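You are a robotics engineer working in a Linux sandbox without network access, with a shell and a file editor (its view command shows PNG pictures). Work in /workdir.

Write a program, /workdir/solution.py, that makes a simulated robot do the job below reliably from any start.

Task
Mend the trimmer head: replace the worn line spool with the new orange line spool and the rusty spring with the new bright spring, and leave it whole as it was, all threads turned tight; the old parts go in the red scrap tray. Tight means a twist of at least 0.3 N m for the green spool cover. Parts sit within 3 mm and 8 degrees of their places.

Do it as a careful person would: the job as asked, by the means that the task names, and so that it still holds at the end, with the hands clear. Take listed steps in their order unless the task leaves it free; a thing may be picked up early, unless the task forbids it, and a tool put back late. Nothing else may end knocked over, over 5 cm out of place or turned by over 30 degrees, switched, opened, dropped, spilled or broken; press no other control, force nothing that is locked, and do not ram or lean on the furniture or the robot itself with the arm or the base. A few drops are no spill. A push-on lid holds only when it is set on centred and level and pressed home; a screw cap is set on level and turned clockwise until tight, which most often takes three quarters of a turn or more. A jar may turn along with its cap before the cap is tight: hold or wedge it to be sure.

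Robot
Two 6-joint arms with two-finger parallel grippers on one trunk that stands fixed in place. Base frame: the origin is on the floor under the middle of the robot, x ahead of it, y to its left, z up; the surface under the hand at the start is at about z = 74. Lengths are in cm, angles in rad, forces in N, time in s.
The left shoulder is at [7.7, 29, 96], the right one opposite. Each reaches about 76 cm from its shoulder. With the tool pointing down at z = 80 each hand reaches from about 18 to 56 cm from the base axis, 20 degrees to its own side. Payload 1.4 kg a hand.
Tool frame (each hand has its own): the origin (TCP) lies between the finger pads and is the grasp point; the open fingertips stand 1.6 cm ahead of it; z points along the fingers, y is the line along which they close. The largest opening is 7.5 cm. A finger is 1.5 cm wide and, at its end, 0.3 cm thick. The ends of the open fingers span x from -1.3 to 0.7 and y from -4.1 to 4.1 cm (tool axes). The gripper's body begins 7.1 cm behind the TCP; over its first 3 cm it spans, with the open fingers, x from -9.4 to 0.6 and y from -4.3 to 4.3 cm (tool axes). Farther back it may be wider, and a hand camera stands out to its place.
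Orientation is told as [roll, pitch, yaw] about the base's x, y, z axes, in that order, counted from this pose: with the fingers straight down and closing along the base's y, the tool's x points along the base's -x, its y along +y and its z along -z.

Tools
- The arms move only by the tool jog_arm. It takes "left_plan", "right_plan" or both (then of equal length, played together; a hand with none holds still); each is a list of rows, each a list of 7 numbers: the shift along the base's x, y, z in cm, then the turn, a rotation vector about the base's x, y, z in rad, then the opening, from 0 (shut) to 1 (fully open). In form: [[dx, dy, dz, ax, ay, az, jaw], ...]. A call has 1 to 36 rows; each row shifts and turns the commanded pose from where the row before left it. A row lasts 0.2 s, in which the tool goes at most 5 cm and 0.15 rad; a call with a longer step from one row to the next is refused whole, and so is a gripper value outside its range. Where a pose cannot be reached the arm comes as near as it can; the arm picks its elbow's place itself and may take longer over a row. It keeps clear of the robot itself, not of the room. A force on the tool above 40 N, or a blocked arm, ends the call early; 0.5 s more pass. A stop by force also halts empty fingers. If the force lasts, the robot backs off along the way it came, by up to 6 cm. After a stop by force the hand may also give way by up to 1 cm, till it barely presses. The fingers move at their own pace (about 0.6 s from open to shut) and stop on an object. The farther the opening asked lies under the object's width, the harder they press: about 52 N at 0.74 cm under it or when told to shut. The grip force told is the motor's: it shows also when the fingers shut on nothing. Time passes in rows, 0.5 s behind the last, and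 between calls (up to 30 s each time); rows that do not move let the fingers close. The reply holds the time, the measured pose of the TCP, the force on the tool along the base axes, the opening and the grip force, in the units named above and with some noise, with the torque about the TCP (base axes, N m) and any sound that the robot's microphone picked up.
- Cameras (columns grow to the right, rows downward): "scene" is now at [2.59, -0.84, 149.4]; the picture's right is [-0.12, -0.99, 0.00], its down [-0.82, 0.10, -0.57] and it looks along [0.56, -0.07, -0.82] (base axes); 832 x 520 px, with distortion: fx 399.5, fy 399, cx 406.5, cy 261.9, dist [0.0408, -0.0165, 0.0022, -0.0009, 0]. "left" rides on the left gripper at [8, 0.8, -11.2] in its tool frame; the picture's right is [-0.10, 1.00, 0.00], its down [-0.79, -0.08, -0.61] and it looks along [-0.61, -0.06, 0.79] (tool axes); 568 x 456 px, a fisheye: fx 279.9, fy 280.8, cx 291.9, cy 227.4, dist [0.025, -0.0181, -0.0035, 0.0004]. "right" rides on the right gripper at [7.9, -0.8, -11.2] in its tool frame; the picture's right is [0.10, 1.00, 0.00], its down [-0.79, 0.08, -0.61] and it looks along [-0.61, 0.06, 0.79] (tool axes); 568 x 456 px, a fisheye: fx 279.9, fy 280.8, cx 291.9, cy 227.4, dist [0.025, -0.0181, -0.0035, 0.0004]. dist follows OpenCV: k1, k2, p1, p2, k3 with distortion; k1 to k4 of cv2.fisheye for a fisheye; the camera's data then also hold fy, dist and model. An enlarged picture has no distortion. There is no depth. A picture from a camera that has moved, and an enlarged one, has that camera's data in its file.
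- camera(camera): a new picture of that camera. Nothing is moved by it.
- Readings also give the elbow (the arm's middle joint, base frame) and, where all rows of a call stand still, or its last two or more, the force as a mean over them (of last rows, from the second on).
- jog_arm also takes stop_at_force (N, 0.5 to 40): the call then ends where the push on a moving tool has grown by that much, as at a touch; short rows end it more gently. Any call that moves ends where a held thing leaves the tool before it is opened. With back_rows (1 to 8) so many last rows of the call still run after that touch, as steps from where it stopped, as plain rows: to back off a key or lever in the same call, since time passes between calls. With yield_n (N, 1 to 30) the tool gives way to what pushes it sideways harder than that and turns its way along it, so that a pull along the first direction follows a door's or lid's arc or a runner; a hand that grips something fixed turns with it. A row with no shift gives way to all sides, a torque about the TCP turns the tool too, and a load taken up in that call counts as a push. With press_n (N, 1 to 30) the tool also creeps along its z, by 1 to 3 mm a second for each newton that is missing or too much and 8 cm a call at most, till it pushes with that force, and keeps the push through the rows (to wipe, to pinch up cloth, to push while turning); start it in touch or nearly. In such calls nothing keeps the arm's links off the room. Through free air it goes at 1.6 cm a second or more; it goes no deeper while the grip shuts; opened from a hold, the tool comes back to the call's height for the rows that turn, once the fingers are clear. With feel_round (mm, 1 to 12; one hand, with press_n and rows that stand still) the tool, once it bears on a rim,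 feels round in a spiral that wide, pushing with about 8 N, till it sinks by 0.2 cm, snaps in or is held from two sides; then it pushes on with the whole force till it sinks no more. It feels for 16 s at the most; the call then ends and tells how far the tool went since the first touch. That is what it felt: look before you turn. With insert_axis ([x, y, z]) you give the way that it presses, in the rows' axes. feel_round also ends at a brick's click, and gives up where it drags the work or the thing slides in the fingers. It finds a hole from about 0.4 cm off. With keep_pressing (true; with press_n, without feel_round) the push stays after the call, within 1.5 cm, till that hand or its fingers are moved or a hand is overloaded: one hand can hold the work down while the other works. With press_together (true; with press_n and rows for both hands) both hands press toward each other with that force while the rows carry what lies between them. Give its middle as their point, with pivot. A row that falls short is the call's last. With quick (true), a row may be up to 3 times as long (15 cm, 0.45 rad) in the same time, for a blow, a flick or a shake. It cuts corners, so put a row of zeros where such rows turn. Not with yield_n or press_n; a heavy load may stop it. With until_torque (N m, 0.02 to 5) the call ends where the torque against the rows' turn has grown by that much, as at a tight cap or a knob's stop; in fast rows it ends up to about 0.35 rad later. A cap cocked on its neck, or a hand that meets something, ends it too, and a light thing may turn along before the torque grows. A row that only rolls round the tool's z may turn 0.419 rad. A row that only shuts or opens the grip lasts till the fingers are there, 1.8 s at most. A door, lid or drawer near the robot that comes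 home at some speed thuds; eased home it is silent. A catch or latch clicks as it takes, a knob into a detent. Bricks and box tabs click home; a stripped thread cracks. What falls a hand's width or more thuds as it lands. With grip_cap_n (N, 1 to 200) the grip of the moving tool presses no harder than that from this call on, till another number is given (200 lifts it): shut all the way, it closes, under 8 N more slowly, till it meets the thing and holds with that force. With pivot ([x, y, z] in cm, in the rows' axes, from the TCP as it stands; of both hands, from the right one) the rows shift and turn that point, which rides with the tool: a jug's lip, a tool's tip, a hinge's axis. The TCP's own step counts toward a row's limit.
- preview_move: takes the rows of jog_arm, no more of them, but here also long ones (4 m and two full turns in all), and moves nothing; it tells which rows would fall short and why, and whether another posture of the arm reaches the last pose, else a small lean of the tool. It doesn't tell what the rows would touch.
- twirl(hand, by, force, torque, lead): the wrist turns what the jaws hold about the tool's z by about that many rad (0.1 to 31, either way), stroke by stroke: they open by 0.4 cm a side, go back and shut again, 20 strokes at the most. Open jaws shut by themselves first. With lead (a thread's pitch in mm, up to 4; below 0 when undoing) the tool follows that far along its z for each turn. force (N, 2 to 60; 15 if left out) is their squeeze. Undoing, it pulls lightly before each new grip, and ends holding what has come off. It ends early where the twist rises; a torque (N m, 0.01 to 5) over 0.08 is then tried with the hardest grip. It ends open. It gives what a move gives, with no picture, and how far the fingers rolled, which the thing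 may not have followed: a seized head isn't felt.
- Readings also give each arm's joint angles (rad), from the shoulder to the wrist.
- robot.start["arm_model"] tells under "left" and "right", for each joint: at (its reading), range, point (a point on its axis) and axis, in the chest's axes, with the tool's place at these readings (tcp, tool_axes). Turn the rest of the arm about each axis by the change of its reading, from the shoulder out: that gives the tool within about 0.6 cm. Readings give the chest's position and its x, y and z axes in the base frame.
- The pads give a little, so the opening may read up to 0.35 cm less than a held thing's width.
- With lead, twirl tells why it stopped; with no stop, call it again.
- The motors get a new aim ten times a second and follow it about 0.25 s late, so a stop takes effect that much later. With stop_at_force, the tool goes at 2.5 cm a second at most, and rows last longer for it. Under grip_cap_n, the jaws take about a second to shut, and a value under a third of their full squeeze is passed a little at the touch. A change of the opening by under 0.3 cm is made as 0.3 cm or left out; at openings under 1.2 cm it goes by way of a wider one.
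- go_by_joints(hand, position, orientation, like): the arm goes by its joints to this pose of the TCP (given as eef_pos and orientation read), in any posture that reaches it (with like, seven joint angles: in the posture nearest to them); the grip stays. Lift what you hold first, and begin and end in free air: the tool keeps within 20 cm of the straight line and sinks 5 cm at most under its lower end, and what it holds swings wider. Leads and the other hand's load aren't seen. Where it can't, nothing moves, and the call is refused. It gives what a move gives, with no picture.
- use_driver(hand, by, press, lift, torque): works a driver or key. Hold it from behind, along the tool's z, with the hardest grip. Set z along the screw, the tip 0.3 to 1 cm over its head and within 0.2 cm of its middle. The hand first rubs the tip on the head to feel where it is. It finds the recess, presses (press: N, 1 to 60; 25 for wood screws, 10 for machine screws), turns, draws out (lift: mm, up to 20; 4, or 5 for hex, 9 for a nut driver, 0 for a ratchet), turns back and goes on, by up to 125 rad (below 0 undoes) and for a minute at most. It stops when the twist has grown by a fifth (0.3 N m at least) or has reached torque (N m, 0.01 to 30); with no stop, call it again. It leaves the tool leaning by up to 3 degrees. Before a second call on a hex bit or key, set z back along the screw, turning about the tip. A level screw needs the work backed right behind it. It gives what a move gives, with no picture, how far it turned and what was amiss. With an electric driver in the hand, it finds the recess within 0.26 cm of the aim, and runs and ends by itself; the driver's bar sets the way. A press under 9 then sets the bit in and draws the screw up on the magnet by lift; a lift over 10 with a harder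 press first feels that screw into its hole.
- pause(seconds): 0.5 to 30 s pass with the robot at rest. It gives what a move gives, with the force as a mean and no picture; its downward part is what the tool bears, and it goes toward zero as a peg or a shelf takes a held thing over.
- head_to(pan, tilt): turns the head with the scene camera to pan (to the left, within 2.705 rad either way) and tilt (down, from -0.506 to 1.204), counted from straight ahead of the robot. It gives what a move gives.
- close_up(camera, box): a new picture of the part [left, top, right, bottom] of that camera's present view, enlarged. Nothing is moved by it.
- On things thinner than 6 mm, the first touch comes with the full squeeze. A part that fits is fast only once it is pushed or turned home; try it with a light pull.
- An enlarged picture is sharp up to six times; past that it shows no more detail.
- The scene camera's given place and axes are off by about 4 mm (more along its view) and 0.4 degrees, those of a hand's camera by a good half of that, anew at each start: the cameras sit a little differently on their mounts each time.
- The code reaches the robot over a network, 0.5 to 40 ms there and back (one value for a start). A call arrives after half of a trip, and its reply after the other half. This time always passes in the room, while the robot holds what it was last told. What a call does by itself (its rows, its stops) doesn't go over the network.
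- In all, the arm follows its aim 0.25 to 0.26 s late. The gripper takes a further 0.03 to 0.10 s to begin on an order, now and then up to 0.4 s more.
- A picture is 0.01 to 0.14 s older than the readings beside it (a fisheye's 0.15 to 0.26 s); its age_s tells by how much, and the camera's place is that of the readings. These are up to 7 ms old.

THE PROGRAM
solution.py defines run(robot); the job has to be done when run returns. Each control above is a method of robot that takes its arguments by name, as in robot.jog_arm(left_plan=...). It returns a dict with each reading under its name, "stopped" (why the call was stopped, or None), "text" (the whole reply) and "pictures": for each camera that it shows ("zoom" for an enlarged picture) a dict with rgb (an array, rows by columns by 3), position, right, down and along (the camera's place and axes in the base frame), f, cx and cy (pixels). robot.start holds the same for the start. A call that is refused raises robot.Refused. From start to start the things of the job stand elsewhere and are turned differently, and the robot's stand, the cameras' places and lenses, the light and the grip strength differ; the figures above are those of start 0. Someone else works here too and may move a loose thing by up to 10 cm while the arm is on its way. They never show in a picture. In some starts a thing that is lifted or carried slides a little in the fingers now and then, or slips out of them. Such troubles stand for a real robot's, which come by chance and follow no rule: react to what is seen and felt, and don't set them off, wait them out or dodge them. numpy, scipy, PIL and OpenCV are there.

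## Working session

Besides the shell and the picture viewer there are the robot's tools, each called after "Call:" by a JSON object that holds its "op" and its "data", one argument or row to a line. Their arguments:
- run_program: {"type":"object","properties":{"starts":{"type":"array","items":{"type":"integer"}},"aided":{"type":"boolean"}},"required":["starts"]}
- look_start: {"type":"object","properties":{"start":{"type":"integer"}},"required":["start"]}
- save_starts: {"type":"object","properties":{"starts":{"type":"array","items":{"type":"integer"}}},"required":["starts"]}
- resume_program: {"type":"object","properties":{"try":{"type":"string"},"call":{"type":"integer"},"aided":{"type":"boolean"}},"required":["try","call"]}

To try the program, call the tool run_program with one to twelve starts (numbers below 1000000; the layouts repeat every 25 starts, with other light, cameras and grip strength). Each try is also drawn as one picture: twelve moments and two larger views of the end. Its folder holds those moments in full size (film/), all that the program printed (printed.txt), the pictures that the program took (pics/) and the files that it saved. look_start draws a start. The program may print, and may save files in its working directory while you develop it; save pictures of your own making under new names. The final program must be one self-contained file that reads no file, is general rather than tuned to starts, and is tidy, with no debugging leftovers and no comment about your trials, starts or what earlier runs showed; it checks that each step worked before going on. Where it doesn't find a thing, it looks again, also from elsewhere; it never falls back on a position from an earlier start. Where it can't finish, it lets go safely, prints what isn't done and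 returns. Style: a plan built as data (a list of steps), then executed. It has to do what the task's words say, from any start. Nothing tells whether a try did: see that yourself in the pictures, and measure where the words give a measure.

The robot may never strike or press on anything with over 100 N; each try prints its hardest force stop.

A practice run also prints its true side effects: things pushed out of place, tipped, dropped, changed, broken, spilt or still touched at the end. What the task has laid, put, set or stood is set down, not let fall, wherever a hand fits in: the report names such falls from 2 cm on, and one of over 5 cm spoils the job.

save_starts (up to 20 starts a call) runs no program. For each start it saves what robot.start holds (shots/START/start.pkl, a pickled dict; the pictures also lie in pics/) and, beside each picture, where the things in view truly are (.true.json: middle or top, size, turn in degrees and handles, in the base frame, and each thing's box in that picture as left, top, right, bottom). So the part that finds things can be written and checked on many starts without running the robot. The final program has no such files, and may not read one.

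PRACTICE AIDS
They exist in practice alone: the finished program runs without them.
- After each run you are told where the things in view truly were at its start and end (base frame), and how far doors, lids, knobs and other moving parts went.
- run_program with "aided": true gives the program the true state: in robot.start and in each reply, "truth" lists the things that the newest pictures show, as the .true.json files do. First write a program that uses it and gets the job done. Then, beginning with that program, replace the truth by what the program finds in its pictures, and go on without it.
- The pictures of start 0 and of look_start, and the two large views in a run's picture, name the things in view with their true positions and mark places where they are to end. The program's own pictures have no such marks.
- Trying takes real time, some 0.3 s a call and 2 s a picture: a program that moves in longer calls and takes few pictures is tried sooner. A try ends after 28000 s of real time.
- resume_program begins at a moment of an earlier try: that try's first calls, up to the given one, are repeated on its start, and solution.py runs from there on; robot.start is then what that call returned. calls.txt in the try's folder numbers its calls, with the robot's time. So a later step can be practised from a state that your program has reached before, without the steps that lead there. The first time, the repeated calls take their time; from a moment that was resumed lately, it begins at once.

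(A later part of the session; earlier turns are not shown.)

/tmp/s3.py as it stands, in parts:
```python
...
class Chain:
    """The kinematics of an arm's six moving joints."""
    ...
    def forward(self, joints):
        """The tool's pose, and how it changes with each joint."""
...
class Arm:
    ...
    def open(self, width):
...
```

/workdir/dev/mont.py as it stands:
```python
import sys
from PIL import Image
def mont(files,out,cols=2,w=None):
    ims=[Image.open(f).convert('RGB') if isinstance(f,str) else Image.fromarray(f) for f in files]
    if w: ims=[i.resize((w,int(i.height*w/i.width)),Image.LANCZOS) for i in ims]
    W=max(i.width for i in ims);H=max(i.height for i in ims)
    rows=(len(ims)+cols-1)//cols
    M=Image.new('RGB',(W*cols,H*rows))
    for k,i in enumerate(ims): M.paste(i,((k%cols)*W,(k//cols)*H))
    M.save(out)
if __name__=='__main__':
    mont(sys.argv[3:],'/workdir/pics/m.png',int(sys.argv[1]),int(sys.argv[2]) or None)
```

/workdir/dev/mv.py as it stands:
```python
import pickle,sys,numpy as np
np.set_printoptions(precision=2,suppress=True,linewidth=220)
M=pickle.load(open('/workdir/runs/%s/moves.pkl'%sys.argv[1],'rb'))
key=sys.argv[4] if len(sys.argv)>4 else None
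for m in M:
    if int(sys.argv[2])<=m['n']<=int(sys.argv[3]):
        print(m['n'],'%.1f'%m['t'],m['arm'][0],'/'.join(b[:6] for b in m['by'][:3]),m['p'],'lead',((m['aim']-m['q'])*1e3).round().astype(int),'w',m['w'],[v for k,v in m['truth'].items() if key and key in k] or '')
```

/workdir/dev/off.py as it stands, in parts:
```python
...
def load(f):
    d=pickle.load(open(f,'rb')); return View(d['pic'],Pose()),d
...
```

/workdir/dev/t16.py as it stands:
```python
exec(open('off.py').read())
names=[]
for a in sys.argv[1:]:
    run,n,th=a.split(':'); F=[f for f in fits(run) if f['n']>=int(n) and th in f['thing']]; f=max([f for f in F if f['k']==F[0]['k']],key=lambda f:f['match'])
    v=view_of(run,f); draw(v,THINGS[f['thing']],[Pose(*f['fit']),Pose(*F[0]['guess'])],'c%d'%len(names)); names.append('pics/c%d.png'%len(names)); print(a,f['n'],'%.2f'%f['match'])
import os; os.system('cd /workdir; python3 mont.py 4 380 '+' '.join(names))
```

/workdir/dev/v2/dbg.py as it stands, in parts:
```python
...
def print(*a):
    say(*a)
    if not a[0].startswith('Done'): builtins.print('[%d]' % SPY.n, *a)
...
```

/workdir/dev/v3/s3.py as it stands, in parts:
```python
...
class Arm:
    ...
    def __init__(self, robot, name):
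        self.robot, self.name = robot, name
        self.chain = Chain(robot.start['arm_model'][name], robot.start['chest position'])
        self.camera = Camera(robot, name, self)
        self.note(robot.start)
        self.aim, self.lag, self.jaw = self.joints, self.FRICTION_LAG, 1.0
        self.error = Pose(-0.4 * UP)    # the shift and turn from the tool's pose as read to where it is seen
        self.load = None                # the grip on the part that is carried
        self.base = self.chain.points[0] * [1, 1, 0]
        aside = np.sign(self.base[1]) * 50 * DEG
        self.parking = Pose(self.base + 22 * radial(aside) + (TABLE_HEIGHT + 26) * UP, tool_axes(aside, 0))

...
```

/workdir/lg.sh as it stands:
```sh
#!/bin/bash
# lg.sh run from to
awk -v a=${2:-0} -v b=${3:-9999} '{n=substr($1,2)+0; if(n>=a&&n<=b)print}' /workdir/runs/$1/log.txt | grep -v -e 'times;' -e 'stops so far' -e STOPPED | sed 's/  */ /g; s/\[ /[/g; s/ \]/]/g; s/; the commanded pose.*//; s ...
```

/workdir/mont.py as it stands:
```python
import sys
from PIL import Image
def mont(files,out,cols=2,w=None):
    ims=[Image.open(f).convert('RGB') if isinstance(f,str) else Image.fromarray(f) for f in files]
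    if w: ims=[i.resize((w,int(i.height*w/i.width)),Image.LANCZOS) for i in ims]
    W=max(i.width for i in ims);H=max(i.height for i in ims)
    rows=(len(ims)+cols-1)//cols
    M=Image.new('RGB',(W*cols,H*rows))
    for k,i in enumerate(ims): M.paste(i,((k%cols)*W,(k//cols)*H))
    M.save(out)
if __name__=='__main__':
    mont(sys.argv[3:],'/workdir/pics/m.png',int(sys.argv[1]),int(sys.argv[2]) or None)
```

Call:
{"op": "run_program", "data": {
  "starts": [1,2,3,4,5,6,7,8,9,13,14,23],
  "aided": true
}}

```text
start 1: the program ran to its end; ended at 984 s after 652 calls; force stops 0; side effects: none; picture: runs/032_start1/film.png
truly, at the start (base frame, cm): bright spring middle [45.1, 21.1, 75.4], turned -151.0 degrees; orange line spool middle [43.1, 29.8, 76.9], turned -113.0 degrees; green spool cover middle [51.0, 3.0, 80.2], turned -90.0 degrees; worn line spool middle [51.0, 3.0, 80.1], turned -90.0 degrees; trimmer scrap top [54.5, -35.0, 74.4], turned -90.0 degrees
truly, at the end (base frame, cm): bright spring middle [50.9, 3.0, 78.6], turned -170.0 degrees; orange line spool middle [50.9, 3.0, 80.1], turned -142.0 degrees; green spool cover middle [51.0, 3.0, 80.2], turned -45.0 degrees; worn line spool middle [53.8, -32.1, 77.3], turned -114.0 degrees; rusty spring middle [56.5, -40.5, 75.4], turned 1.0 degrees; trimmer scrap top [54.5, -35.0, 74.4], turned -90.0 degrees
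[205] Trouble in "put the worn spool in the scrap tray": injected drop
[277] Trouble in "put the rusty spring in the scrap tray": injected drop
[622] real 941s, cpu 64s, pics 114

start 2: the program ran to its end; ended at 580 s after 391 calls; force stops 0; side effects: none; picture: runs/032_start2/film.png
truly, at the start (base frame, cm): bright spring middle [44.1, 13.5, 75.4], turned 8.0 degrees; orange line spool middle [50.5, 36.5, 76.9], turned -77.0 degrees; green spool cover middle [51.0, 3.0, 80.2], turned -90.0 degrees; worn line spool middle [51.0, 3.0, 80.1], turned -90.0 degrees; trimmer scrap top [54.5, -35.0, 74.4], turned -90.0 degrees
truly, at the end (base frame, cm): bright spring middle [44.1, 13.5, 75.4], turned 8.0 degrees; orange line spool middle [50.5, 36.5, 76.9], turned -77.0 degrees; green spool cover middle [34.4, 3.5, 75.6], turned -45.0 degrees; worn line spool middle [53.3, -17.6, 76.7], turned 30.0 degrees; rusty spring middle [51.0, 3.1, 78.6], turned -90.0 degrees; trimmer scrap top [54.5, -35.1, 74.4], turned -90.0 degrees; red scrap tray middle [54.5, -35.1, 75.5], turned -90.0 degrees
[214] Trouble in "put the worn spool in the scrap tray": injected drop
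[243] Trouble in "put the worn spool in the scrap tray": the fingers shut to 0.0 cm, not on the worn spool
[270] Trouble in "put the worn spool in the scrap tray": the fingers shut to 0.0 cm, not on the worn spool
[297] Trouble in "put the worn spool in the scrap tray": the fingers shut to 0.0 cm, not on the worn spool
[324] Trouble in "put the worn spool in the scrap tray": the fingers shut to 0.0 cm, not on the worn spool
[352] Trouble in "put the worn spool in the scrap tray": the fingers shut to 0.0 cm, not on the worn spool
[366] Not done: put the worn spool in the scrap tray; put the rusty spring in the scrap tray; set the bright spring on its post; set the orange spool over the spring; set the cover on and screw it tight; take the hands away and look the work over
[366] real 499s, cpu 32s, pics 76

start 3: the program ran to its end; ended at 897 s after 594 calls; force stops 0; side effects: none; picture: runs/032_start3/film.png
truly, at the start (base frame, cm): bright spring middle [51.3, 22.0, 75.4], turned 81.0 degrees; orange line spool middle [45.8, 29.6, 76.9], turned -85.0 degrees; green spool cover middle [51.0, 3.0, 80.2], turned -90.0 degrees; worn line spool middle [51.0, 3.0, 80.1], turned -90.0 degrees; trimmer scrap top [54.5, -35.0, 74.4], turned -90.0 degrees
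truly, at the end (base frame, cm): bright spring middle [50.9, 3.0, 78.6], turned 60.0 degrees; orange line spool middle [51.0, 3.0, 80.1], turned -115.0 degrees; green spool cover middle [51.0, 3.0, 80.2], turned -2.0 degrees; worn line spool middle [54.1, -31.9, 77.3], turned -128.0 degrees; rusty spring middle [52.9, -39.9, 75.8], turned -117.0 degrees; trimmer scrap top [54.5, -35.0, 74.4], turned -90.0 degrees
[139] Trouble in "unscrew the cover and set it aside": injected drop
[219] Trouble in "put the rusty spring in the scrap tray": injected drop
[573] real 832s, cpu 56s, pics 104

start 4: the program ran to its end; ended at 983 s after 650 calls; force stops 0; side effects: none; picture: runs/032_start4/film.png
truly, at the start (base frame, cm): bright spring middle [50.2, 47.2, 75.4], turned 24.0 degrees; orange line spool middle [40.1, 18.5, 76.9], turned -143.0 degrees; green spool cover middle [51.0, 13.0, 80.2], turned -90.0 degrees; worn line spool middle [51.0, 13.0, 80.1], turned -90.0 degrees; trimmer scrap top [54.5, -25.0, 74.4], turned -90.0 degrees; red scrap tray middle [54.5, -25.0, 75.5], turned -90.0 degrees
truly, at the end (base frame, cm): orange line spool middle [51.0, 12.9, 80.1], turned -135.0 degrees; green spool cover middle [51.0, 13.0, 80.2], turned -93.0 degrees; worn line spool middle [54.4, -22.3, 77.3], turned -123.0 degrees; rusty spring middle [57.1, -30.4, 75.8], turned -134.0 degrees; trimmer scrap top [54.5, -25.0, 74.4], turned -90.0 degrees
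[132] Trouble in "unscrew the cover and set it aside": injected drop
[198] Trouble in "put the worn spool in the scrap tray": something holds the right hand back
[297] Trouble in "set the bright spring on its post": the left hand does not see the bright spring where it was
[376] Trouble in "set the orange spool over the spring": injected drop
[607] real 927s, cpu 84s, pics 125

start 5: the program ran to its end; ended at 943 s after 672 calls; force stops 0; side effects: none; picture: runs/032_start5/film.png
truly, at the start (base frame, cm): orange line spool middle [42.0, 16.5, 76.9], turned 169.0 degrees; green spool cover middle [51.0, 3.0, 80.2], turned -90.0 degrees; worn line spool middle [51.0, 3.0, 80.1], turned -90.0 degrees; trimmer scrap top [54.5, -35.0, 74.4], turned -90.0 degrees
truly, at the end (base frame, cm): orange line spool middle [50.9, 3.1, 80.1], turned 159.0 degrees; green spool cover middle [38.1, 9.6, 75.6], turned 135.0 degrees; worn line spool middle [53.6, -32.2, 77.3], turned -130.0 degrees; rusty spring middle [56.5, -39.3, 75.4], turned 1.0 degrees; trimmer scrap top [54.5, -35.0, 74.4], turned -90.0 degrees
[263] Trouble in "put the rusty spring in the scrap tray": injected drop
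[474] Trouble in "set the cover on and screw it tight": injected drop
[498] Trouble in "set the cover on and screw it tight": the fingers shut to 0.0 cm, not on the spool cover
[522] Trouble in "set the cover on and screw it tight": the fingers shut to 0.0 cm, not on the spool cover
[547] Trouble in "set the cover on and screw it tight": the fingers shut to 0.0 cm, not on the spool cover
[571] Trouble in "set the cover on and screw it tight": the fingers shut to 0.08 cm, not on the spool cover
[594] Trouble in "set the cover on and screw it tight": the fingers shut to 0.0 cm, not on the spool cover
[607] Not done: set the cover on and screw it tight; take the hands away and look the work over
[607] real 828s, cpu 72s, pics 120

start 6: the program ran to its end; ended at 689 s after 525 calls; force stops 1, the hardest at 40 N; side effects: none; picture: runs/032_start6/film.png
truly, at the start (base frame, cm): bright spring middle [54.5, 13.4, 75.4], turned -54.0 degrees; orange line spool middle [55.4, 27.1, 76.9], turned -1.0 degrees; green spool cover middle [51.0, -7.0, 80.2], turned -90.0 degrees; worn line spool middle [51.0, -7.0, 80.1], turned -90.0 degrees; trimmer scrap top [54.5, -45.0, 74.4], turned -90.0 degrees
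truly, at the end (base frame, cm): bright spring middle [54.5, 13.4, 75.4], turned -54.0 degrees; orange line spool middle [55.4, 27.1, 76.9], turned -1.0 degrees; green spool cover middle [37.0, -6.9, 75.6], turned -10.0 degrees; worn line spool middle [53.6, -42.0, 77.3], turned -129.0 degrees; rusty spring middle [52.3, -8.7, 78.1], turned -69.0 degrees; trimmer scrap top [54.5, -45.0, 74.4], turned -90.0 degrees; red scrap tray middle [54.5, -45.0, 75.5], turned -90.0 degrees
[235] Trouble in "put the rusty spring in the scrap tray": injected drop
[275] Trouble in "put the rusty spring in the scrap tray": the right arm's move ended early: stopped in row 1 (right hand): the force on the tool passed its limit at 40 N (the readings are from after the stop); the commanded pose is now the measured one
[319] Trouble in "put the rusty spring in the scrap tray": the fingers shut to 0.0 cm, not on the rusty spring
[362] Trouble in "put the rusty spring in the scrap tray": the fingers shut to 0.0 cm, not on the rusty spring
[394] Trouble in "put the rusty spring in the scrap tray": something holds the left hand back
[420] Trouble in "put the rusty spring in the scrap tray": something holds the left hand back
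[430] Not done: put the rusty spring in the scrap tray; set the bright spring on its post; set the orange spool over the spring; set the cover on and screw it tight; take the hands away and look the work over
[430] real 678s, cpu 84s, pics 96

start 7: the program ran to its end; ended at 1075 s after 757 calls; force stops 0; side effects: none; picture: runs/032_start7/film.png
truly, at the start (base frame, cm): bright spring middle [58.3, 29.4, 75.4], turned 130.0 degrees; orange line spool middle [35.1, 37.0, 76.9], turned -112.0 degrees; green spool cover middle [51.0, 3.0, 80.2], turned -90.0 degrees; worn line spool middle [51.0, 3.0, 80.1], turned -90.0 degrees; trimmer scrap top [54.5, -35.0, 74.4], turned -90.0 degrees
truly, at the end (base frame, cm): 
[180] Trouble in "unscrew the cover and set it aside": injected drop
[335] Trouble in "set the bright spring on its post": the left arm's move ended early: stopped in row 15 (left hand): the arm was blocked (hand on something outside); the commanded pose is now the measured one
[687] real 990s, cpu 61s, pics 121

start 8: the program ran to its end; ended at 1163 s after 813 calls; force stops 0; side effects: none; picture: runs/032_start8/film.png
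truly, at the start (base frame, cm): bright spring middle [45.5, 16.7, 75.4], turned -89.0 degrees; orange line spool middle [72.1, 34.7, 76.9], turned -40.0 degrees; green spool cover middle [51.0, 3.0, 80.2], turned -90.0 degrees; worn line spool middle [51.0, 3.0, 80.1], turned -90.0 degrees; trimmer scrap top [54.5, -35.0, 74.4], turned -90.0 degrees; red scrap tray middle [54.5, -35.0, 75.5], turned -90.0 degrees
truly, at the end (base frame, cm): bright spring middle [50.9, 3.0, 78.6], turned -144.0 degrees; orange line spool middle [51.0, 2.9, 80.1], turned -75.0 degrees; green spool cover middle [51.0, 3.0, 80.2], turned -144.0 degrees; worn line spool middle [54.1, -31.9, 77.3], turned -127.0 degrees; rusty spring middle [56.4, -39.9, 75.4], turned -44.0 degrees; trimmer scrap top [54.5, -35.0, 74.4], turned -90.0 degrees; red scrap tray middle [54.5, -35.0, 75.5], turned -90.0 degrees
[237] Trouble in "put the rusty spring in the scrap tray": injected drop
[257] Trouble in "put the rusty spring in the scrap tray": the right hand does not see the rusty spring where it was
[372] Trouble in "set the bright spring on its post": injected drop
[721] real 1089s, cpu 105s, pics 142

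start 9: the program ran to its end; ended at 1466 s after 814 calls; force stops 0; side effects: none; picture: runs/032_start9/film.png
truly, at the start (base frame, cm): bright spring middle [50.0, 46.2, 75.4], turned 130.0 degrees; orange line spool middle [36.3, 19.2, 76.9], turned -44.0 degrees; green spool cover middle [51.0, 13.0, 80.2], turned -90.0 degrees; worn line spool middle [51.0, 13.0, 80.1], turned -90.0 degrees; trimmer scrap top [54.5, -25.0, 74.4], turned -90.0 degrees; red scrap tray middle [54.5, -25.0, 75.5], turned -90.0 degrees
truly, at the end (base frame, cm): bright spring middle [50.9, 13.0, 78.6], turned 88.0 degrees; orange line spool middle [42.7, 37.1, 77.5], turned 161.0 degrees; green spool cover middle [33.9, 5.6, 75.6], turned -54.0 degrees; worn line spool middle [54.2, -22.3, 77.3], turned -122.0 degrees; rusty spring middle [56.4, -30.0, 75.8], turned -44.0 degrees; trimmer scrap top [54.5, -25.0, 74.4], turned -90.0 degrees
[225] Trouble in "put the rusty spring in the scrap tray": injected drop
[381] Trouble in "set the orange spool over the spring": injected drop
[454] Trouble in "set the orange spool over the spring": the left hand does not see the orange spool where it was
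[524] Trouble in "set the orange spool over the spring": the left hand does not see the orange spool where it was
[595] Trouble in "set the orange spool over the spring": the left hand does not see the orange spool where it was
[665] Trouble in "set the orange spool over the spring": the left hand does not see the orange spool where it was
[736] Trouble in "set the orange spool over the spring": the left hand does not see the orange spool where it was
[746] Not done: set the orange spool over the spring; set the cover on and screw it tight; take the hands away and look the work over
[746] real 1584s, cpu 521s, pics 257

start 13: the program ran to its end; ended at 760 s after 537 calls; force stops 0; side effects: none; picture: runs/032_start13/film.png
truly, at the start (base frame, cm): bright spring middle [40.9, -4.3, 75.4], turned -93.0 degrees; orange line spool middle [62.7, 23.4, 76.9], turned 7.0 degrees; green spool cover middle [51.0, -12.0, 80.2], turned -90.0 degrees; worn line spool middle [51.0, -12.0, 80.1], turned -90.0 degrees; trimmer scrap top [54.5, -50.0, 74.4], turned -90.0 degrees; red scrap tray middle [54.5, -50.0, 75.5], turned -90.0 degrees; leaflet middle [73.1, -13.8, 87.3], turned -97.0 degrees
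truly, at the end (base frame, cm): bright spring middle [37.9, 1.8, 75.4], turned -2.0 degrees; orange line spool middle [62.7, 23.4, 76.9], turned 7.0 degrees; green spool cover middle [33.2, -11.1, 75.6], turned -17.0 degrees; worn line spool middle [53.7, -46.7, 77.3], turned -130.0 degrees; rusty spring middle [53.1, -55.3, 75.4], turned -180.0 degrees; trimmer scrap top [54.5, -50.0, 74.4], turned -90.0 degrees; red scrap tray middle [54.5, -50.0, 75.5], turned -90.0 degrees
[229] Trouble in "put the rusty spring in the scrap tray": injected drop
[309] Trouble in "set the bright spring on its post": injected drop
[362] Trouble in "set the bright spring on its post": the right hand does not see the bright spring where it was
[379] Trouble in "set the bright spring on its post": the right hand does not see the bright spring where it was
[396] Trouble in "set the bright spring on its post": the right hand does not see the bright spring where it was
[412] Trouble in "set the bright spring on its post": the right hand does not see the bright spring where it was
[429] Trouble in "set the bright spring on its post": the right hand does not see the bright spring where it was
[440] Not done: set the bright spring on its post; set the orange spool over the spring; set the cover on and screw it tight; take the hands away and look the work over
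[440] real 710s, cpu 77s, pics 101

start 14: the program ran to its end; ended at 824 s after 637 calls; force stops 4, the hardest at 81 N; side effects: none; picture: runs/032_start14/film.png
truly, at the start (base frame, cm): bright spring middle [36.0, 5.4, 75.4], turned -64.0 degrees; orange line spool middle [55.1, 3.8, 76.9], turned -108.0 degrees; green spool cover middle [51.0, -17.0, 80.2], turned -90.0 degrees; worn line spool middle [51.0, -17.0, 80.1], turned -90.0 degrees; trimmer scrap top [54.5, -55.0, 74.4], turned -90.0 degrees; red scrap tray middle [54.5, -55.0, 75.5], turned -90.0 degrees
truly, at the end (base frame, cm): bright spring middle [49.0, -15.9, 78.1], turned 159.0 degrees; orange line spool middle [55.1, 3.8, 76.9], turned -108.0 degrees; green spool cover middle [36.0, -1.3, 75.6], turned 85.0 degrees; worn line spool middle [53.5, -52.0, 77.3], turned -133.0 degrees; rusty spring middle [53.0, -60.2, 75.8], turned -137.0 degrees; trimmer scrap top [54.5, -55.0, 74.4], turned -90.0 degrees; red scrap tray middle [54.5, -55.0, 75.5], turned -90.0 degrees
[198] Trouble in "put the worn spool in the scrap tray": the right arm's move ended early: stopped in row 8 (right hand): the held thing left the tool; the commanded pose is now the measured one
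[317] Trouble in "set the bright spring on its post": injected drop
[357] Trouble in "set the bright spring on its post": the right arm's move ended early: stopped in row 2 (right hand): the force on the tool passed its limit at 40 N (the readings are from after the stop); the commanded pose is now the measured one
[392] Trouble in "set the bright spring on its post": the right arm's move ended early: stopped in row 2 (right hand): the force on the tool passed its limit at 40 N (the readings are from after the stop); the commanded pose is now the measured one
[420] Trouble in "set the bright spring on its post": the fingers shut to 0.08 cm, not on the bright spring
[457] Trouble in "set the bright spring on its post": the right arm's move ended early: stopped in row 1 (right hand): the force on the tool passed its limit at 81 N (the readings are from after the stop); the commanded pose is now the measured one
[493] Trouble in "set the bright spring on its post": the right arm's move ended early: stopped in row 2 (right hand): the force on the tool passed its limit at 41 N (the readings are from after the stop); the commanded pose is now the measured one
[504] Not done: set the bright spring on its post; set the orange spool over the spring; set the cover on and screw it tight; take the hands away and look the work over
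[504] real 812s, cpu 127s, pics 107

start 23: the program ran to its end; ended at 890 s after 580 calls; force stops 0; side effects: none; picture: runs/032_start23/film.png
truly, at the start (base frame, cm): bright spring middle [53.2, 39.0, 75.4], turned -111.0 degrees; orange line spool middle [57.1, 23.3, 76.9], turned 153.0 degrees; green spool cover middle [51.0, -7.0, 80.2], turned -90.0 degrees; worn line spool middle [51.0, -7.0, 80.1], turned -90.0 degrees; trimmer scrap top [54.5, -45.0, 74.4], turned -90.0 degrees
truly, at the end (base frame, cm): bright spring middle [50.9, -7.0, 78.6], turned -161.0 degrees; orange line spool middle [51.1, -7.0, 80.1], turned 80.0 degrees; green spool cover middle [51.0, -7.0, 80.2], turned -13.0 degrees; worn line spool middle [53.9, -41.9, 77.3], turned -129.0 degrees; rusty spring middle [49.9, -38.8, 75.3], turned -79.0 degrees; trimmer scrap top [54.5, -45.0, 74.4], turned -90.0 degrees; red scrap tray middle [54.5, -45.0, 75.5], turned -90.0 degrees
[228] Trouble in "put the rusty spring in the scrap tray": injected drop
[319] Trouble in "set the orange spool over the spring": injected drop
[556] real 863s, cpu 58s, pics 101
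```

```bash
cd /workdir && ./lg.sh 032_start14 310 460 | grep -v -e 'fit#.* S ' -e 'SEEN \(spool\|orange\)' | cut -c1-210 | head -70; python3 dev/mv.py 032_start14 448 459 'bright spring' | cut -c1-260
```

```text
[312 510s] fit#65 H board m0.81 [51.72 -17.58 75.29] d [0.2 -0.27 0.11] ax [-0.2 -0.1] 
[317 520s] INJECTED bright spring [-0.5, 0, 0] 0 0 ([48.7, -16.2, 78.1], 159.0, 90)
[317 520s] Trouble in "set the bright spring on its post": injected drop
[327 532s] SEEN bright spring [50.28 -16.78 78.48] 93 ([48.7, -16.2, 78.1], 159.0, 90)
[332 532s] LEG bright spring mat right lean ends open 3.800001 [50.61 -15.42 78.54] 93 [38.4 -15. 75.23] 90 z [0.01 0.04 -1.] [-0. 0. -1.]
[336 559s] fit#72 H board m0.79 [51.2 -16.74 75.36] d [-0.33 0.57 0.17] ax [0.2 -0.4] 
[338 560s] fit#73 H bright sprin m0.32 [49.21 -16.52 78.55] d [-0.9 0.2 0.03] ax [-20.4 -53.6] ([48.7, -16.2, 78.1], 159.0, 90)
[342 565s] fit#74 H board m0.72 [51.51 -17.34 75.23] d [-0.01 -0.04 0.04] ax [-0. 0.2] 
[344 566s] fit#75 H bright sprin m0.27 [49.07 -16.48 78.61] d [-0.12 0.04 0.02] ax [-20.9 -53.3] ([48.7, -16.2, 78.1], 159.0, 90)
[357 580s] STOP stopped in row 2 (right hand): the force on the tool passed its limit 7.5 3.78 {'bright s': ([48.7, -16.2, 78.1], 90), 'orange l': ([55.1, 3.8, 76.9], 0),
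[357 580s] Trouble in "set the bright spring on its post": the right arm's move ended early: stopped in row 2 (right hand): the force on the tool passed its limit at 40 N
[365 593s] SEEN bright spring [50.22 -16.82 78.48] 92 ([48.7, -16.2, 78.1], 159.0, 90)
[368 593s] LEG bright spring mat right lean ends open 3.800001 [50.55 -15.46 78.53] 92 [38.4 -15. 75.23] 90 z [0.01 0.04 -1.] [-0. 0. -1.]
[372 617s] fit#80 H board m0.77 [51.54 -17.28 75.17] d [0.01 0.03 -0.02] ax [0.1 -0.2] 
[374 618s] fit#81 H bright sprin m0.28 [49.1 -16.44 78.57] d [-0.98 0.34 0.06] ax [-19.3 -53.9] ([48.7, -16.2, 78.1], 159.0, 90)
[378 623s] fit#82 H board m0.71 [51.51 -17.32 75.19] d [-0.01 -0.02 0.01] ax [-0. 0.2] 
[380 624s] fit#83 H bright sprin m0.26 [49.04 -16.45 78.6] d [-0.03 -0.03 -0.] ax [-20.5 -53.5] ([48.7, -16.2, 78.1], 159.0, 90)
[392 637s] STOP stopped in row 2 (right hand): the force on the tool passed its limit 7.5 3.8 {'bright s': ([48.7, -16.2, 78.1], 90), 'orange l': ([55.1, 3.8, 76.9], 0), 
[392 637s] Trouble in "set the bright spring on its post": the right arm's move ended early: stopped in row 2 (right hand): the force on the tool passed its limit at 40 N
[400 649s] SEEN bright spring [50.23 -16.83 78.48] 93 ([48.7, -16.2, 78.1], 159.0, 90)
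[403 649s] LEG bright spring mat right lean ends open 3.800001 [50.55 -15.48 78.55] 93 [38.4 -15. 75.23] 90 z [0.26 -0.02 -0.96] [-0. 0. -1.]
[407 673s] fit#88 H board m0.82 [51.56 -17.44 74.93] d [0.03 -0.14 -0.25] ax [0. 0.3] 
[409 674s] fit#89 H bright sprin m0.27 [49.65 -16.56 79.51] d [-0.65 0.28 1.17] ax [-10.3 -55.7] ([48.7, -16.2, 78.1], 159.0, 90)
[412 678s] fit#90 H board m0.80 [51.61 -17.5 75.21] d [0.09 -0.19 0.02] ax [-0.2 -0.2] 
[414 679s] fit#91 H bright sprin m0.22 [49.76 -16.54 79.48] d [0. 0.02 0.04] ax [-5.7 -55.8] ([48.7, -16.2, 78.1], 159.0, 90)
[418 684s] settle [0.09 -0.05 -0.28] 0.3 -> [0.07 0.01 -0.17] 0.2 in 3
[420 688s] Trouble in "set the bright spring on its post": the fingers shut to 0.08 cm, not on the bright spring
[430 702s] SEEN bright spring [50.47 -15.83 78.48] 92 ([49.9, -15.3, 78.1], 163.0, 90)
[433 702s] LEG bright spring mat right lean -70.0 open 2.8 [50.79 -14.47 78.53] 92 [38.4 -15. 75.23] 90 z [0.08 0.37 -0.93] [0.34 0. -0.94]
[437 727s] fit#96 H board m0.70 [52.01 -17.12 75.16] d [0.49 0.19 -0.02] ax [-0.1 -0.5] 
[439 728s] fit#97 H bright sprin m0.35 [50.41 -15.54 78.36] d [0.03 0.26 -0.16] ax [-17. -54.7] ([49.9, -15.3, 78.1], 163.0, 90)
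[442 732s] fit#98 H board m0.64 [51.43 -17.35 75.17] d [-0.09 -0.05 -0.01] ax [0.1 0.2] 
[444 733s] fit#99 H bright sprin m0.33 [50.41 -15.52 78.38] d [-0.01 0.03 0.05] ax [-16.9 -54.7] ([49.9, -15.3, 78.1], 163.0, 90)
[456 745s] settle [0.01 -0.26 1.11] 0.9 -> [-0.19 -0.03 0.36] 0.8 in 11
[457 748s] STOP stopped in row 1 (right hand): the force on the tool passed its limit 7.5 0.0 {'bright s': ([49.9, -15.4, 78.1], 90), 'orange l': ([55.1, 3.8, 76.9], 0), 
[457 748s] Trouble in "set the bright spring on its post": the right arm's move ended early: stopped in row 1 (right hand): the force on the tool passed its limit at 81 N
448 738.1 r settle/pick/bring [ 50.13 -16.25  80.34] lead [  -2   93   41 -104  -22  -19] w 2.76 [([49.9, -15.3, 78.1], 163.0, 90)]
449 739.0 r settle/pick/bring [ 50.15 -16.28  80.3 ] lead [  -2  109   43 -117  -24  -21] w 2.74 [([49.9, -15.3, 78.1], 163.0, 90)]
450 740.0 r settle/pick/bring [ 50.14 -16.27  80.26] lead [  -1  124   45 -133  -26  -24] w 2.74 [([49.9, -15.3, 78.1], 163.0, 90)]
451 740.9 r settle/pick/bring [ 50.14 -16.25  80.23] lead [  -1  139   47 -146  -27  -27] w 2.72 [([49.9, -15.3, 78.1], 163.0, 90)]
452 741.8 r settle/pick/bring [ 50.1  -16.26  80.05] lead [   1  150   48 -158  -24  -31] w 2.72 [([49.9, -15.3, 78.1], 163.0, 90)]
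453 742.7 r settle/pick/bring [ 49.98 -16.26  79.76] lead [   3  155   50 -171  -19  -35] w 2.72 [([49.9, -15.3, 78.1], 163.0, 90)]
454 743.6 r settle/pick/bring [ 49.99 -16.25  79.74] lead [   5  162   50 -183  -12  -37] w 2.72 [([49.9, -15.3, 78.1], 163.0, 90)]
455 744.5 r settle/pick/bring [ 49.99 -16.26  79.73] lead [   6  169   51 -194   -6  -39] w 2.72 [([49.9, -15.3, 78.1], 163.0, 90)]
456 745.4 r settle/pick/bring [ 50.   -16.25  79.71] lead [   8  175   52 -205    0  -42] w 2.72 [([49.9, -15.3, 78.1], 163.0, 90)]
458 749.4 l let_go/carry_/run [ 20.    46.73 100.09] lead [ 0 -2  1 -2  0  0] w 7.5 [([49.8, -15.3, 78.1], 161.0, 90)]
```

```bash
cd /workdir/dev && cat > t26.py <<'EOF'
exec(open('off.py').read())
import re
for d in sorted(glob.glob('/workdir/runs/0*')):
    try: L=open(d+'/log.txt').read().split('\n')
    except Exception: continue
    for i,l in enumerate(L):
        if 'Trouble' in l and ('left the tool' in l or 'slipped' in l):
            n=int(l[1:].split()[0]); g=[x for x in L[:i] if ' grip [' in x][-1]
            try:
                M=pickle.load(open(d+'/moves.pkl','rb')); arm='left' if 'left arm' in l else 'right'
                m=[m for m in M if m['n']>n and m['arm']==arm][0]; p=m['p']
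            except Exception: p=None
            print(d[-11:],l.split('"')[1][:22],n,re.sub(' +',' ',g)[:42],'->',p)
S=[]
st=pickle.load(open('/workdir/shots/0/start.pkl','rb'))
C={a:Chain(st['arm_model'][a],st['chest position']) for a in ('left','right')}
for d in sorted(glob.glob('/workdir/runs/02[89]*')):
    for m in pickle.load(open(d+'/moves.pkl','rb')):
        if m['by'][0]=='settle' or m['by'][:3]==['follow','slide','go']:
            c=C[m['arm']]; lead=m['aim']-m['q']
            S.append((m['by'][0],np.linalg.norm(c.forward(m['aim']-np.clip(lead,-m['lag'],m['lag']))[0].p-c.forward(m['q'])[0].p)))
for k in ('settle','follow'): print(k,np.percentile([s for a,s in S if a==k],[50,90,99,100]))
EOF
timeout 500 python3 t26.py
```

```text
/021_start0 unscrew the cover and  149 [136 234s] grip [51.2 3.41 82.09] 4.97 ([5 -> None
/021_start0 put the rusty spring i 259 [258 434s] grip [51.46 3.56 79.9 ] 1.78 ([ -> None
/021_start0 put the rusty spring i 282 [281 468s] grip [51.16 3.48 79.54] 1.78 ([ -> None
022_start14 set the orange spool o 312 [310 478s] grip [55.46 3.46 79.42] 3.28 ([ -> [54.97  3.06 84.56]
029_start22 put the worn spool in  160 [158 269s] grip [50.23 12.68 81.23] 3.3 ([ -> [50.21 12.36 85.21]
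029_start24 set the cover on and s 358 [357 566s] grip [36.87 -6.26 76.95] 4.95 ( -> [36.79 -6.31 79.67]
/031_start1 put the worn spool in  230 [227 381s] grip [50.74 3. 81.63] 3.27 ([50 -> [ 56.06 -16.35  86.19]
031_start14 put the worn spool in  294 [293 502s] grip [ 62.32 -43.2 77.59] 2.98  -> [ 62.38 -43.06  78.87]
032_start14 put the worn spool in  198 [196 336s] grip [ 51.29 -17.31 82.36] 3.28 -> [ 51.18 -17.33  86.57]
settle [0.18 0.76 1.97 4.05]
follow [0.19 0.62 1.16 1.64]
```

```bash
cd /workdir && (./lg.sh 032_start2 214 245 | grep -e 'worn' -e LEG | awk '!/fit#.* S / || /m0.[4-9]/' | cut -c1-170| head -14; echo; ./lg.sh 032_start9 381 456 | grep -e 'orange' -e LEG | awk '!/fit#.* S / || /m0.[4-9]/' | awk '!/fit#.* H / || /m0.[2-9]/'| cut -c1-170 | tail -12; echo; ./lg.sh 032_start13 309 380 | grep -e 'bright' -e LEG | awk '!/fit#.* S / || /m0.[3-9]/' | cut -c1-170 | head -24)
```

```text
[214 346s] INJECTED worn spool [0, -9, 2] 0 0 ([53.3, -17.6, 76.7], 30.0, 122)
[214 346s] Trouble in "put the worn spool in the scrap tray": injected drop
[226 358s] fit#38 S worn spool m0.41 [52.91 -17.49 77.06] d [0.4 -0.18 0.71] ax [-0.6 0.1] ([53.3, -17.6, 76.7], 30.0, 122)
[226 358s] fit#38 S worn spool m0.44 [52.64 -17.53 77.38] d [0.31 -0.13 1.04] ax [-4. -1.6] ([53.3, -17.6, 76.7], 30.0, 122)
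[226 358s] fit#38 S worn spool m0.54 [52.01 -17.71 77.86] d [0.17 -0.83 1.47] ax [-13.8 -11.] ([53.3, -17.6, 76.7], 30.0, 122)
[226 358s] fit#38 S worn spool m0.46 [52.47 -17.49 77.61] d [1. -0.56 1.09] ax [-4.2 -2.1] ([53.3, -17.6, 76.7], 30.0, 122)
[226 358s] fit#38 S worn spool m0.71 [52.3 -16.71 77.77] d [0.85 0. 1.47] ax [-4.4 21.9] ([53.3, -17.6, 76.7], 30.0, 122)
[226 358s] fit#38 S worn spool m0.70 [52.37 -16.71 77.64] d [0.06 0.46 1.35] ax [-4.5 22.5] ([53.3, -17.6, 76.7], 30.0, 122)
[226 358s] fit#38 S worn spool m0.67 [52.56 -16.9 77.1] d [-0.3 -0.09 0.8] ax [-10.6 19.9] ([53.3, -17.6, 76.7], 30.0, 122)
[226 358s] fit#38 S worn spool m0.55 [52.08 -17.74 77.65] d [-0.53 -0.39 1.28] ax [-15.4 -10.3] ([53.3, -17.6, 76.7], 30.0, 122)
[226 358s] fit#38 S worn spool m0.51 [51.89 -17.93 77.64] d [0.35 -1.73 0.79] ax [-19.8 -18.4] ([53.3, -17.6, 76.7], 30.0, 122)
[226 358s] fit#38 S worn spool m0.76 [52.23 -16.64 77.85] d [1.38 0.93 0.91] ax [-4.5 23.5] ([53.3, -17.6, 76.7], 30.0, 122)
[226 358s] fit#38 S worn spool m0.75 [52.21 -16.53 77.69] d [0.04 1.39 0.9] ax [-7.2 28.5] ([53.3, -17.6, 76.7], 30.0, 122)
[226 358s] fit#38 S worn spool m0.49 [51.79 -16.52 76.86] d [-0.66 0.63 0.71] ax [-30.5 32.] ([53.3, -17.6, 76.7], 30.0, 122)

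[423 732s] fit#109 H orange spool m0.21 [88.33 63.74 76.54] d [0.29 -0.72 0.29] ax [-0.5 0.1] ([42.7, 37.1, 77.5], 161.0, 90)
[423 732s] fit#109 H orange spool m0.25 [87.9 63.6 76.58] d [-0.16 -0.07 0.17] ax [0. 4.1] ([42.7, 37.1, 77.5], 161.0, 90)
[423 732s] fit#109 H orange spool m0.30 [88.34 64.02 76.16] d [0.16 -0.45 0.02] ax [31. 28.8] ([42.7, 37.1, 77.5], 161.0, 90)
[444 777s] fit#117 H orange spool m0.42 [41.76 35. 76.67] d [-0.02 1.75 0.82] ax [4.6 -33.7] ([42.7, 37.1, 77.5], 161.0, 90)
[444 777s] fit#117 H orange spool m0.49 [41.86 35.48 76.42] d [0.06 1.18 -0.09] ax [4.9 -33.9] ([42.7, 37.1, 77.5], 161.0, 90)
[444 777s] fit#117 H orange spool m0.31 [42.42 35.11 76.12] d [1.33 1.67 0.06] ax [19.6 -39.2] ([42.7, 37.1, 77.5], 161.0, 90)
[444 777s] fit#117 H orange spool m0.34 [40.74 35.42 76.31] d [-0.62 1.54 0.28] ax [-32.4 -30.2] ([42.7, 37.1, 77.5], 161.0, 90)
[444 777s] fit#117 H orange spool m0.60 [41.72 34.43 76.] d [0.1 0.24 -1.34] ax [1.3 -53.1] ([42.7, 37.1, 77.5], 161.0, 90)
[444 777s] fit#117 H orange spool m0.30 [41.06 33.69 76.04] d [-0.52 -0.27 -0.47] ax [-28. -49.7] ([42.7, 37.1, 77.5], 161.0, 90)
[444 777s] SEEN orange spool [41.72 34.43 76.] 68 ([42.7, 37.1, 77.5], 161.0, 90)
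[450 787s] LEG orange spool head left lean 23.0 open 6.0 [41.65 37.1 74.91] 68 [51.32 13.34 76.55] 0 z [0.18 0.73 -0.66] [0.37 -0.13 -0.92]
[454 796s] Trouble in "set the orange spool over the spring": the left hand does not see the orange spool where it was

[309 496s] INJECTED bright spring [0, 6, 1] 0 0 ([44.6, 1.3, 75.0], -71.0, 90)
[309 496s] Trouble in "set the bright spring on its post": injected drop
[320 508s] fit#69 S bright sprin m0.41 [45.6 1.03 74.66] d [-0.5 -1.16 -0.55] ax [54. 19.1] ([44.6, 1.3, 75.0], -71.0, 90)
[320 508s] fit#69 S bright sprin m0.42 [45.59 1.03 74.68] d [-0.7 -0.46 -0.52] ax [54. 19.2] ([44.6, 1.3, 75.0], -71.0, 90)
[320 508s] SEEN bright spring [45.56 1.03 74.73] 89 ([44.6, 1.3, 75.0], -71.0, 90)
[323 508s] LEG bright spring mat right lean -60.0 open 3.6 [46.88 1.5 74.75] 91 [39.68 0.36 74.1] 20 z [0.48 0.17 -0.86] [0.43 -0.48 -0.77]
[328 532s] fit#73 H bright sprin m0.33 [46.06 0.49 74.48] d [0.5 -0.54 -0.22] ax [-54. -19.2] ([44.6, 1.3, 75.0], -71.0, 90)
[331 536s] fit#74 H bright sprin m0.34 [45.91 0.52 74.52] d [-0.15 0.04 0.02] ax [-54. -19.2] ([44.6, 1.3, 75.0], -71.0, 90)
[341 555s] fit#75 H bright sprin m0.45 [39.73 -0.09 79.77] d [-0.04 -0.08 -0.] ax [13.2 -14.8] ([38.1, 1.2, 79.1], -1.0, 23)
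[353 579s] fit#77 S bright sprin m0.31 [39.5 1.6 74.87] d [-0.64 2.28 -0.9] ax [-25.3 3.3] ([37.9, 1.8, 75.4], -2.0, 0)
[353 579s] fit#77 S bright sprin m0.41 [38.89 1.62 75.21] d [-1.1 1.63 -0.2] ax [-44. -0.2] ([37.9, 1.8, 75.4], -2.0, 0)
[353 579s] SEEN bright spring [38.8 1.62 75.4] 50 ([37.9, 1.8, 75.4], -2.0, 0)
[356 579s] LEG bright spring mat right lean 20.0 open 3.6 [39.88 1.62 74.51] 50 [40. 0. 73.78] 0 z [0.53 0.17 -0.83] [0.26 0.23 -0.94]
[362 600s] fit#81 H bright sprin m0.15 [39.32 0.42 75.9] d [0.48 -1.12 0.47] ax [-42.7 -3.8] ([37.9, 1.8, 75.4], -2.0, 0)
[362 600s] fit#81 H bright sprin m0.15 [39.34 0.42 75.78] d [-0.99 -1.11 0.35] ax [-42.8 -3.6] ([37.9, 1.8, 75.4], -2.0, 0)
[362 600s] fit#81 H bright sprin m0.15 [39.44 0.63 74.96] d [-0.17 -2.18 -0.5] ax [-41.6 -4.8] ([37.9, 1.8, 75.4], -2.0, 0)
[362 600s] fit#81 H bright sprin m0.15 [39.43 0.69 74.89] d [1.33 -2.18 -0.57] ax [-41.7 -2.4] ([37.9, 1.8, 75.4], -2.0, 0)
[362 600s] fit#81 H bright sprin m0.15 [39.35 0.52 75.5] d [2.02 -1.04 0.06] ax [-42.5 -2.8] ([37.9, 1.8, 75.4], -2.0, 0)
[362 600s] fit#81 H bright sprin m0.15 [39.34 0.42 75.8] d [1.26 0.16 0.38] ax [-43. -2.8] ([37.9, 1.8, 75.4], -2.0, 0)
[362 600s] fit#81 H bright sprin m0.15 [39.32 0.42 75.87] d [-0.26 0.19 0.43] ax [-42.7 -3.8] ([37.9, 1.8, 75.4], -2.0, 0)
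[362 600s] Trouble in "set the bright spring on its post": the right hand does not see the bright spring where it was
[370 620s] fit#82 S bright sprin m0.41 [38.79 1.62 75.42] d [-0.01 0. 0.02] ax [-44.1 -0.1] ([37.9, 1.8, 75.4], -2.0, 0)
[370 620s] SEEN bright spring [38.79 1.62 75.4] 50 ([37.9, 1.8, 75.4], -2.0, 0)
[373 620s] LEG bright spring mat right lean 20.0 open 3.6 [39.87 1.63 74.51] 50 [40. 0. 73.78] 0 z [0.53 0.17 -0.83] [0.26 0.23 -0.94]
```

```bash
cd /workdir && ./lg.sh 032_start9 381 400 | grep 'orange' | awk '{print $1,$3,$7}' | tr '\n' ' '; cd dev; python3 t16.py 032_start2:226:worn 032_start2:234:worn 032_start9:393:orange 032_start9:444:orange 032_start13:353:bright 032_start14:327:bright 032_start14:338:bright 032_start5:490:cover
```

```text
[381 INJECTED 7, [381 Trouble orange [390 fit#88 m0.00 [390 fit#88 m0.00 [392 fit#90 m0.16 [392 fit#90 m0.18 [392 fit#90 m0.31 [392 fit#90 m0.31 [392 fit#90 m0.26 [392 fit#90 m0.28 [392 fit#90 m0.29 [392 fit#90 m0.40 [392 fit#90 m0.29 [393 fit#91 m0.05 [393 fit#91 m0.04 [394 fit#92 m0.16 [394 fit#92 m0.16 [394 fit#92 m0.27 [394 fit#92 m0.27 [394 fit#92 m0.29 [395 fit#93 m0.00 [395 fit#93 m0.07 [399 fit#95 m0.17 [399 fit#95 m0.18 [399 fit#95 m0.32 [399 fit#95 m0.34 [399 fit#95 m0.29 [399 fit#95 m0.28 [399 fit#95 m0.32 [399 fit#95 m0.28 [399 fit#95 m0.30 [400 fit#96 m0.18 [400 fit#96 m0.20 [400 fit#96 m0.28 [400 fit#96 m0.28 032_start2:226:worn 226 0.77
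032_start2:234:worn 235 0.48
032_start9:393:orange 393 0.05
032_start9:444:orange 444 0.60
032_start13:353:bright 353 0.41
032_start14:327:bright 327 0.25
032_start14:338:bright 338 0.32
032_start5:490:cover 490 0.97
```

View /workdir/pics/m.png

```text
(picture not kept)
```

```bash
cd /workdir/dev && cat > t27.py <<'EOF'
exec(open('off.py').read())
st=pickle.load(open('/workdir/shots/0/start.pkl','rb'))
C={a:Chain(st['arm_model'][a],st['chest position']) for a in ('left','right')}
for d in sorted(glob.glob('/workdir/runs/02[89]*')+glob.glob('/workdir/runs/03*')):
    o=[]
    for m in pickle.load(open(d+'/moves.pkl','rb')):
        if m['by'][0]=='settle':
            c=C[m['arm']]; lead=m['aim']-m['q']
            s=c.forward(m['aim']-np.clip(lead,-m['lag'],m['lag']))[0].p-c.forward(m['q'])[0].p
            if np.linalg.norm(s)>1.3:
                if o and o[-1][0]==m['n']-1: o.pop()
                o.append((m['n'],m['by'][1],s.round(1).tolist(),m['p'].round(1).tolist()))
    if o: print(d[-11:],*o)
EOF
timeout 500 python3 t27.py | cut -c1-330
```

```text
029_start19 (278, 'insert', [0.2, -0.2, 1.4], [51.3, -6.5, 81.3])
029_start20 (43, 'take_collar', [1.0, 0.8, -1.0], [51.0, -12.2, 81.3]) (105, 'take_collar', [1.4, 0.7, -1.2], [50.8, -12.2, 81.7]) (128, 'take_collar', [2.2, 1.0, -1.0], [50.8, -12.2, 81.8]) (345, 'pick', [1.0, 0.6, -0.6], [36.0, -9.8, 76.5]) (354, 'pick', [-3.2, -2.2, -1.1], [36.6, -9.4, 76.5]) (447, 'take_collar', [1.2, 0.4, -
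/030_start3 (432, 'insert', [-0.7, 0.5, -1.1], [50.4, 4.2, 79.8]) (468, 'pick', [-2.2, 1.6, -1.8], [49.8, 3.9, 79.1])
/030_start4 (326, 'set_down', [1.1, -1.4, -1.2], [30.8, 14.5, 76.9])
/030_start6 (402, 'pick', [-0.2, -0.5, -9.9], [52.6, -4.2, 79.7])
031_start14 (292, 'pick', [-7.4, 0.4, -9.8], [62.2, -43.0, 77.7]) (332, 'pick', [-6.2, 0.3, -7.2], [63.1, -41.2, 78.2])
/031_start7 (475, 'insert', [0.2, -0.1, 1.3], [49.6, 3.9, 85.3])
/031_start8 (376, 'pick', [-0.1, 0.5, -1.3], [50.2, 4.6, 78.8])
032_start14 (356, 'pick', [-0.4, 0.1, -9.7], [48.8, -16.5, 80.3]) (391, 'pick', [1.7, 0.4, -9.4], [48.6, -16.5, 80.3]) (456, 'pick', [0.4, 0.0, -6.9], [50.0, -16.2, 79.7]) (492, 'pick', [0.5, 1.0, -9.6], [49.3, -16.1, 80.3])
/032_start6 (274, 'pick', [2.3, 2.1, -9.7], [51.1, -8.3, 79.5]) (317, 'pick', [0.5, -1.1, -9.2], [51.2, -8.0, 79.5]) (360, 'pick', [1.8, 3.8, -9.8], [51.1, -8.4, 79.5])
```

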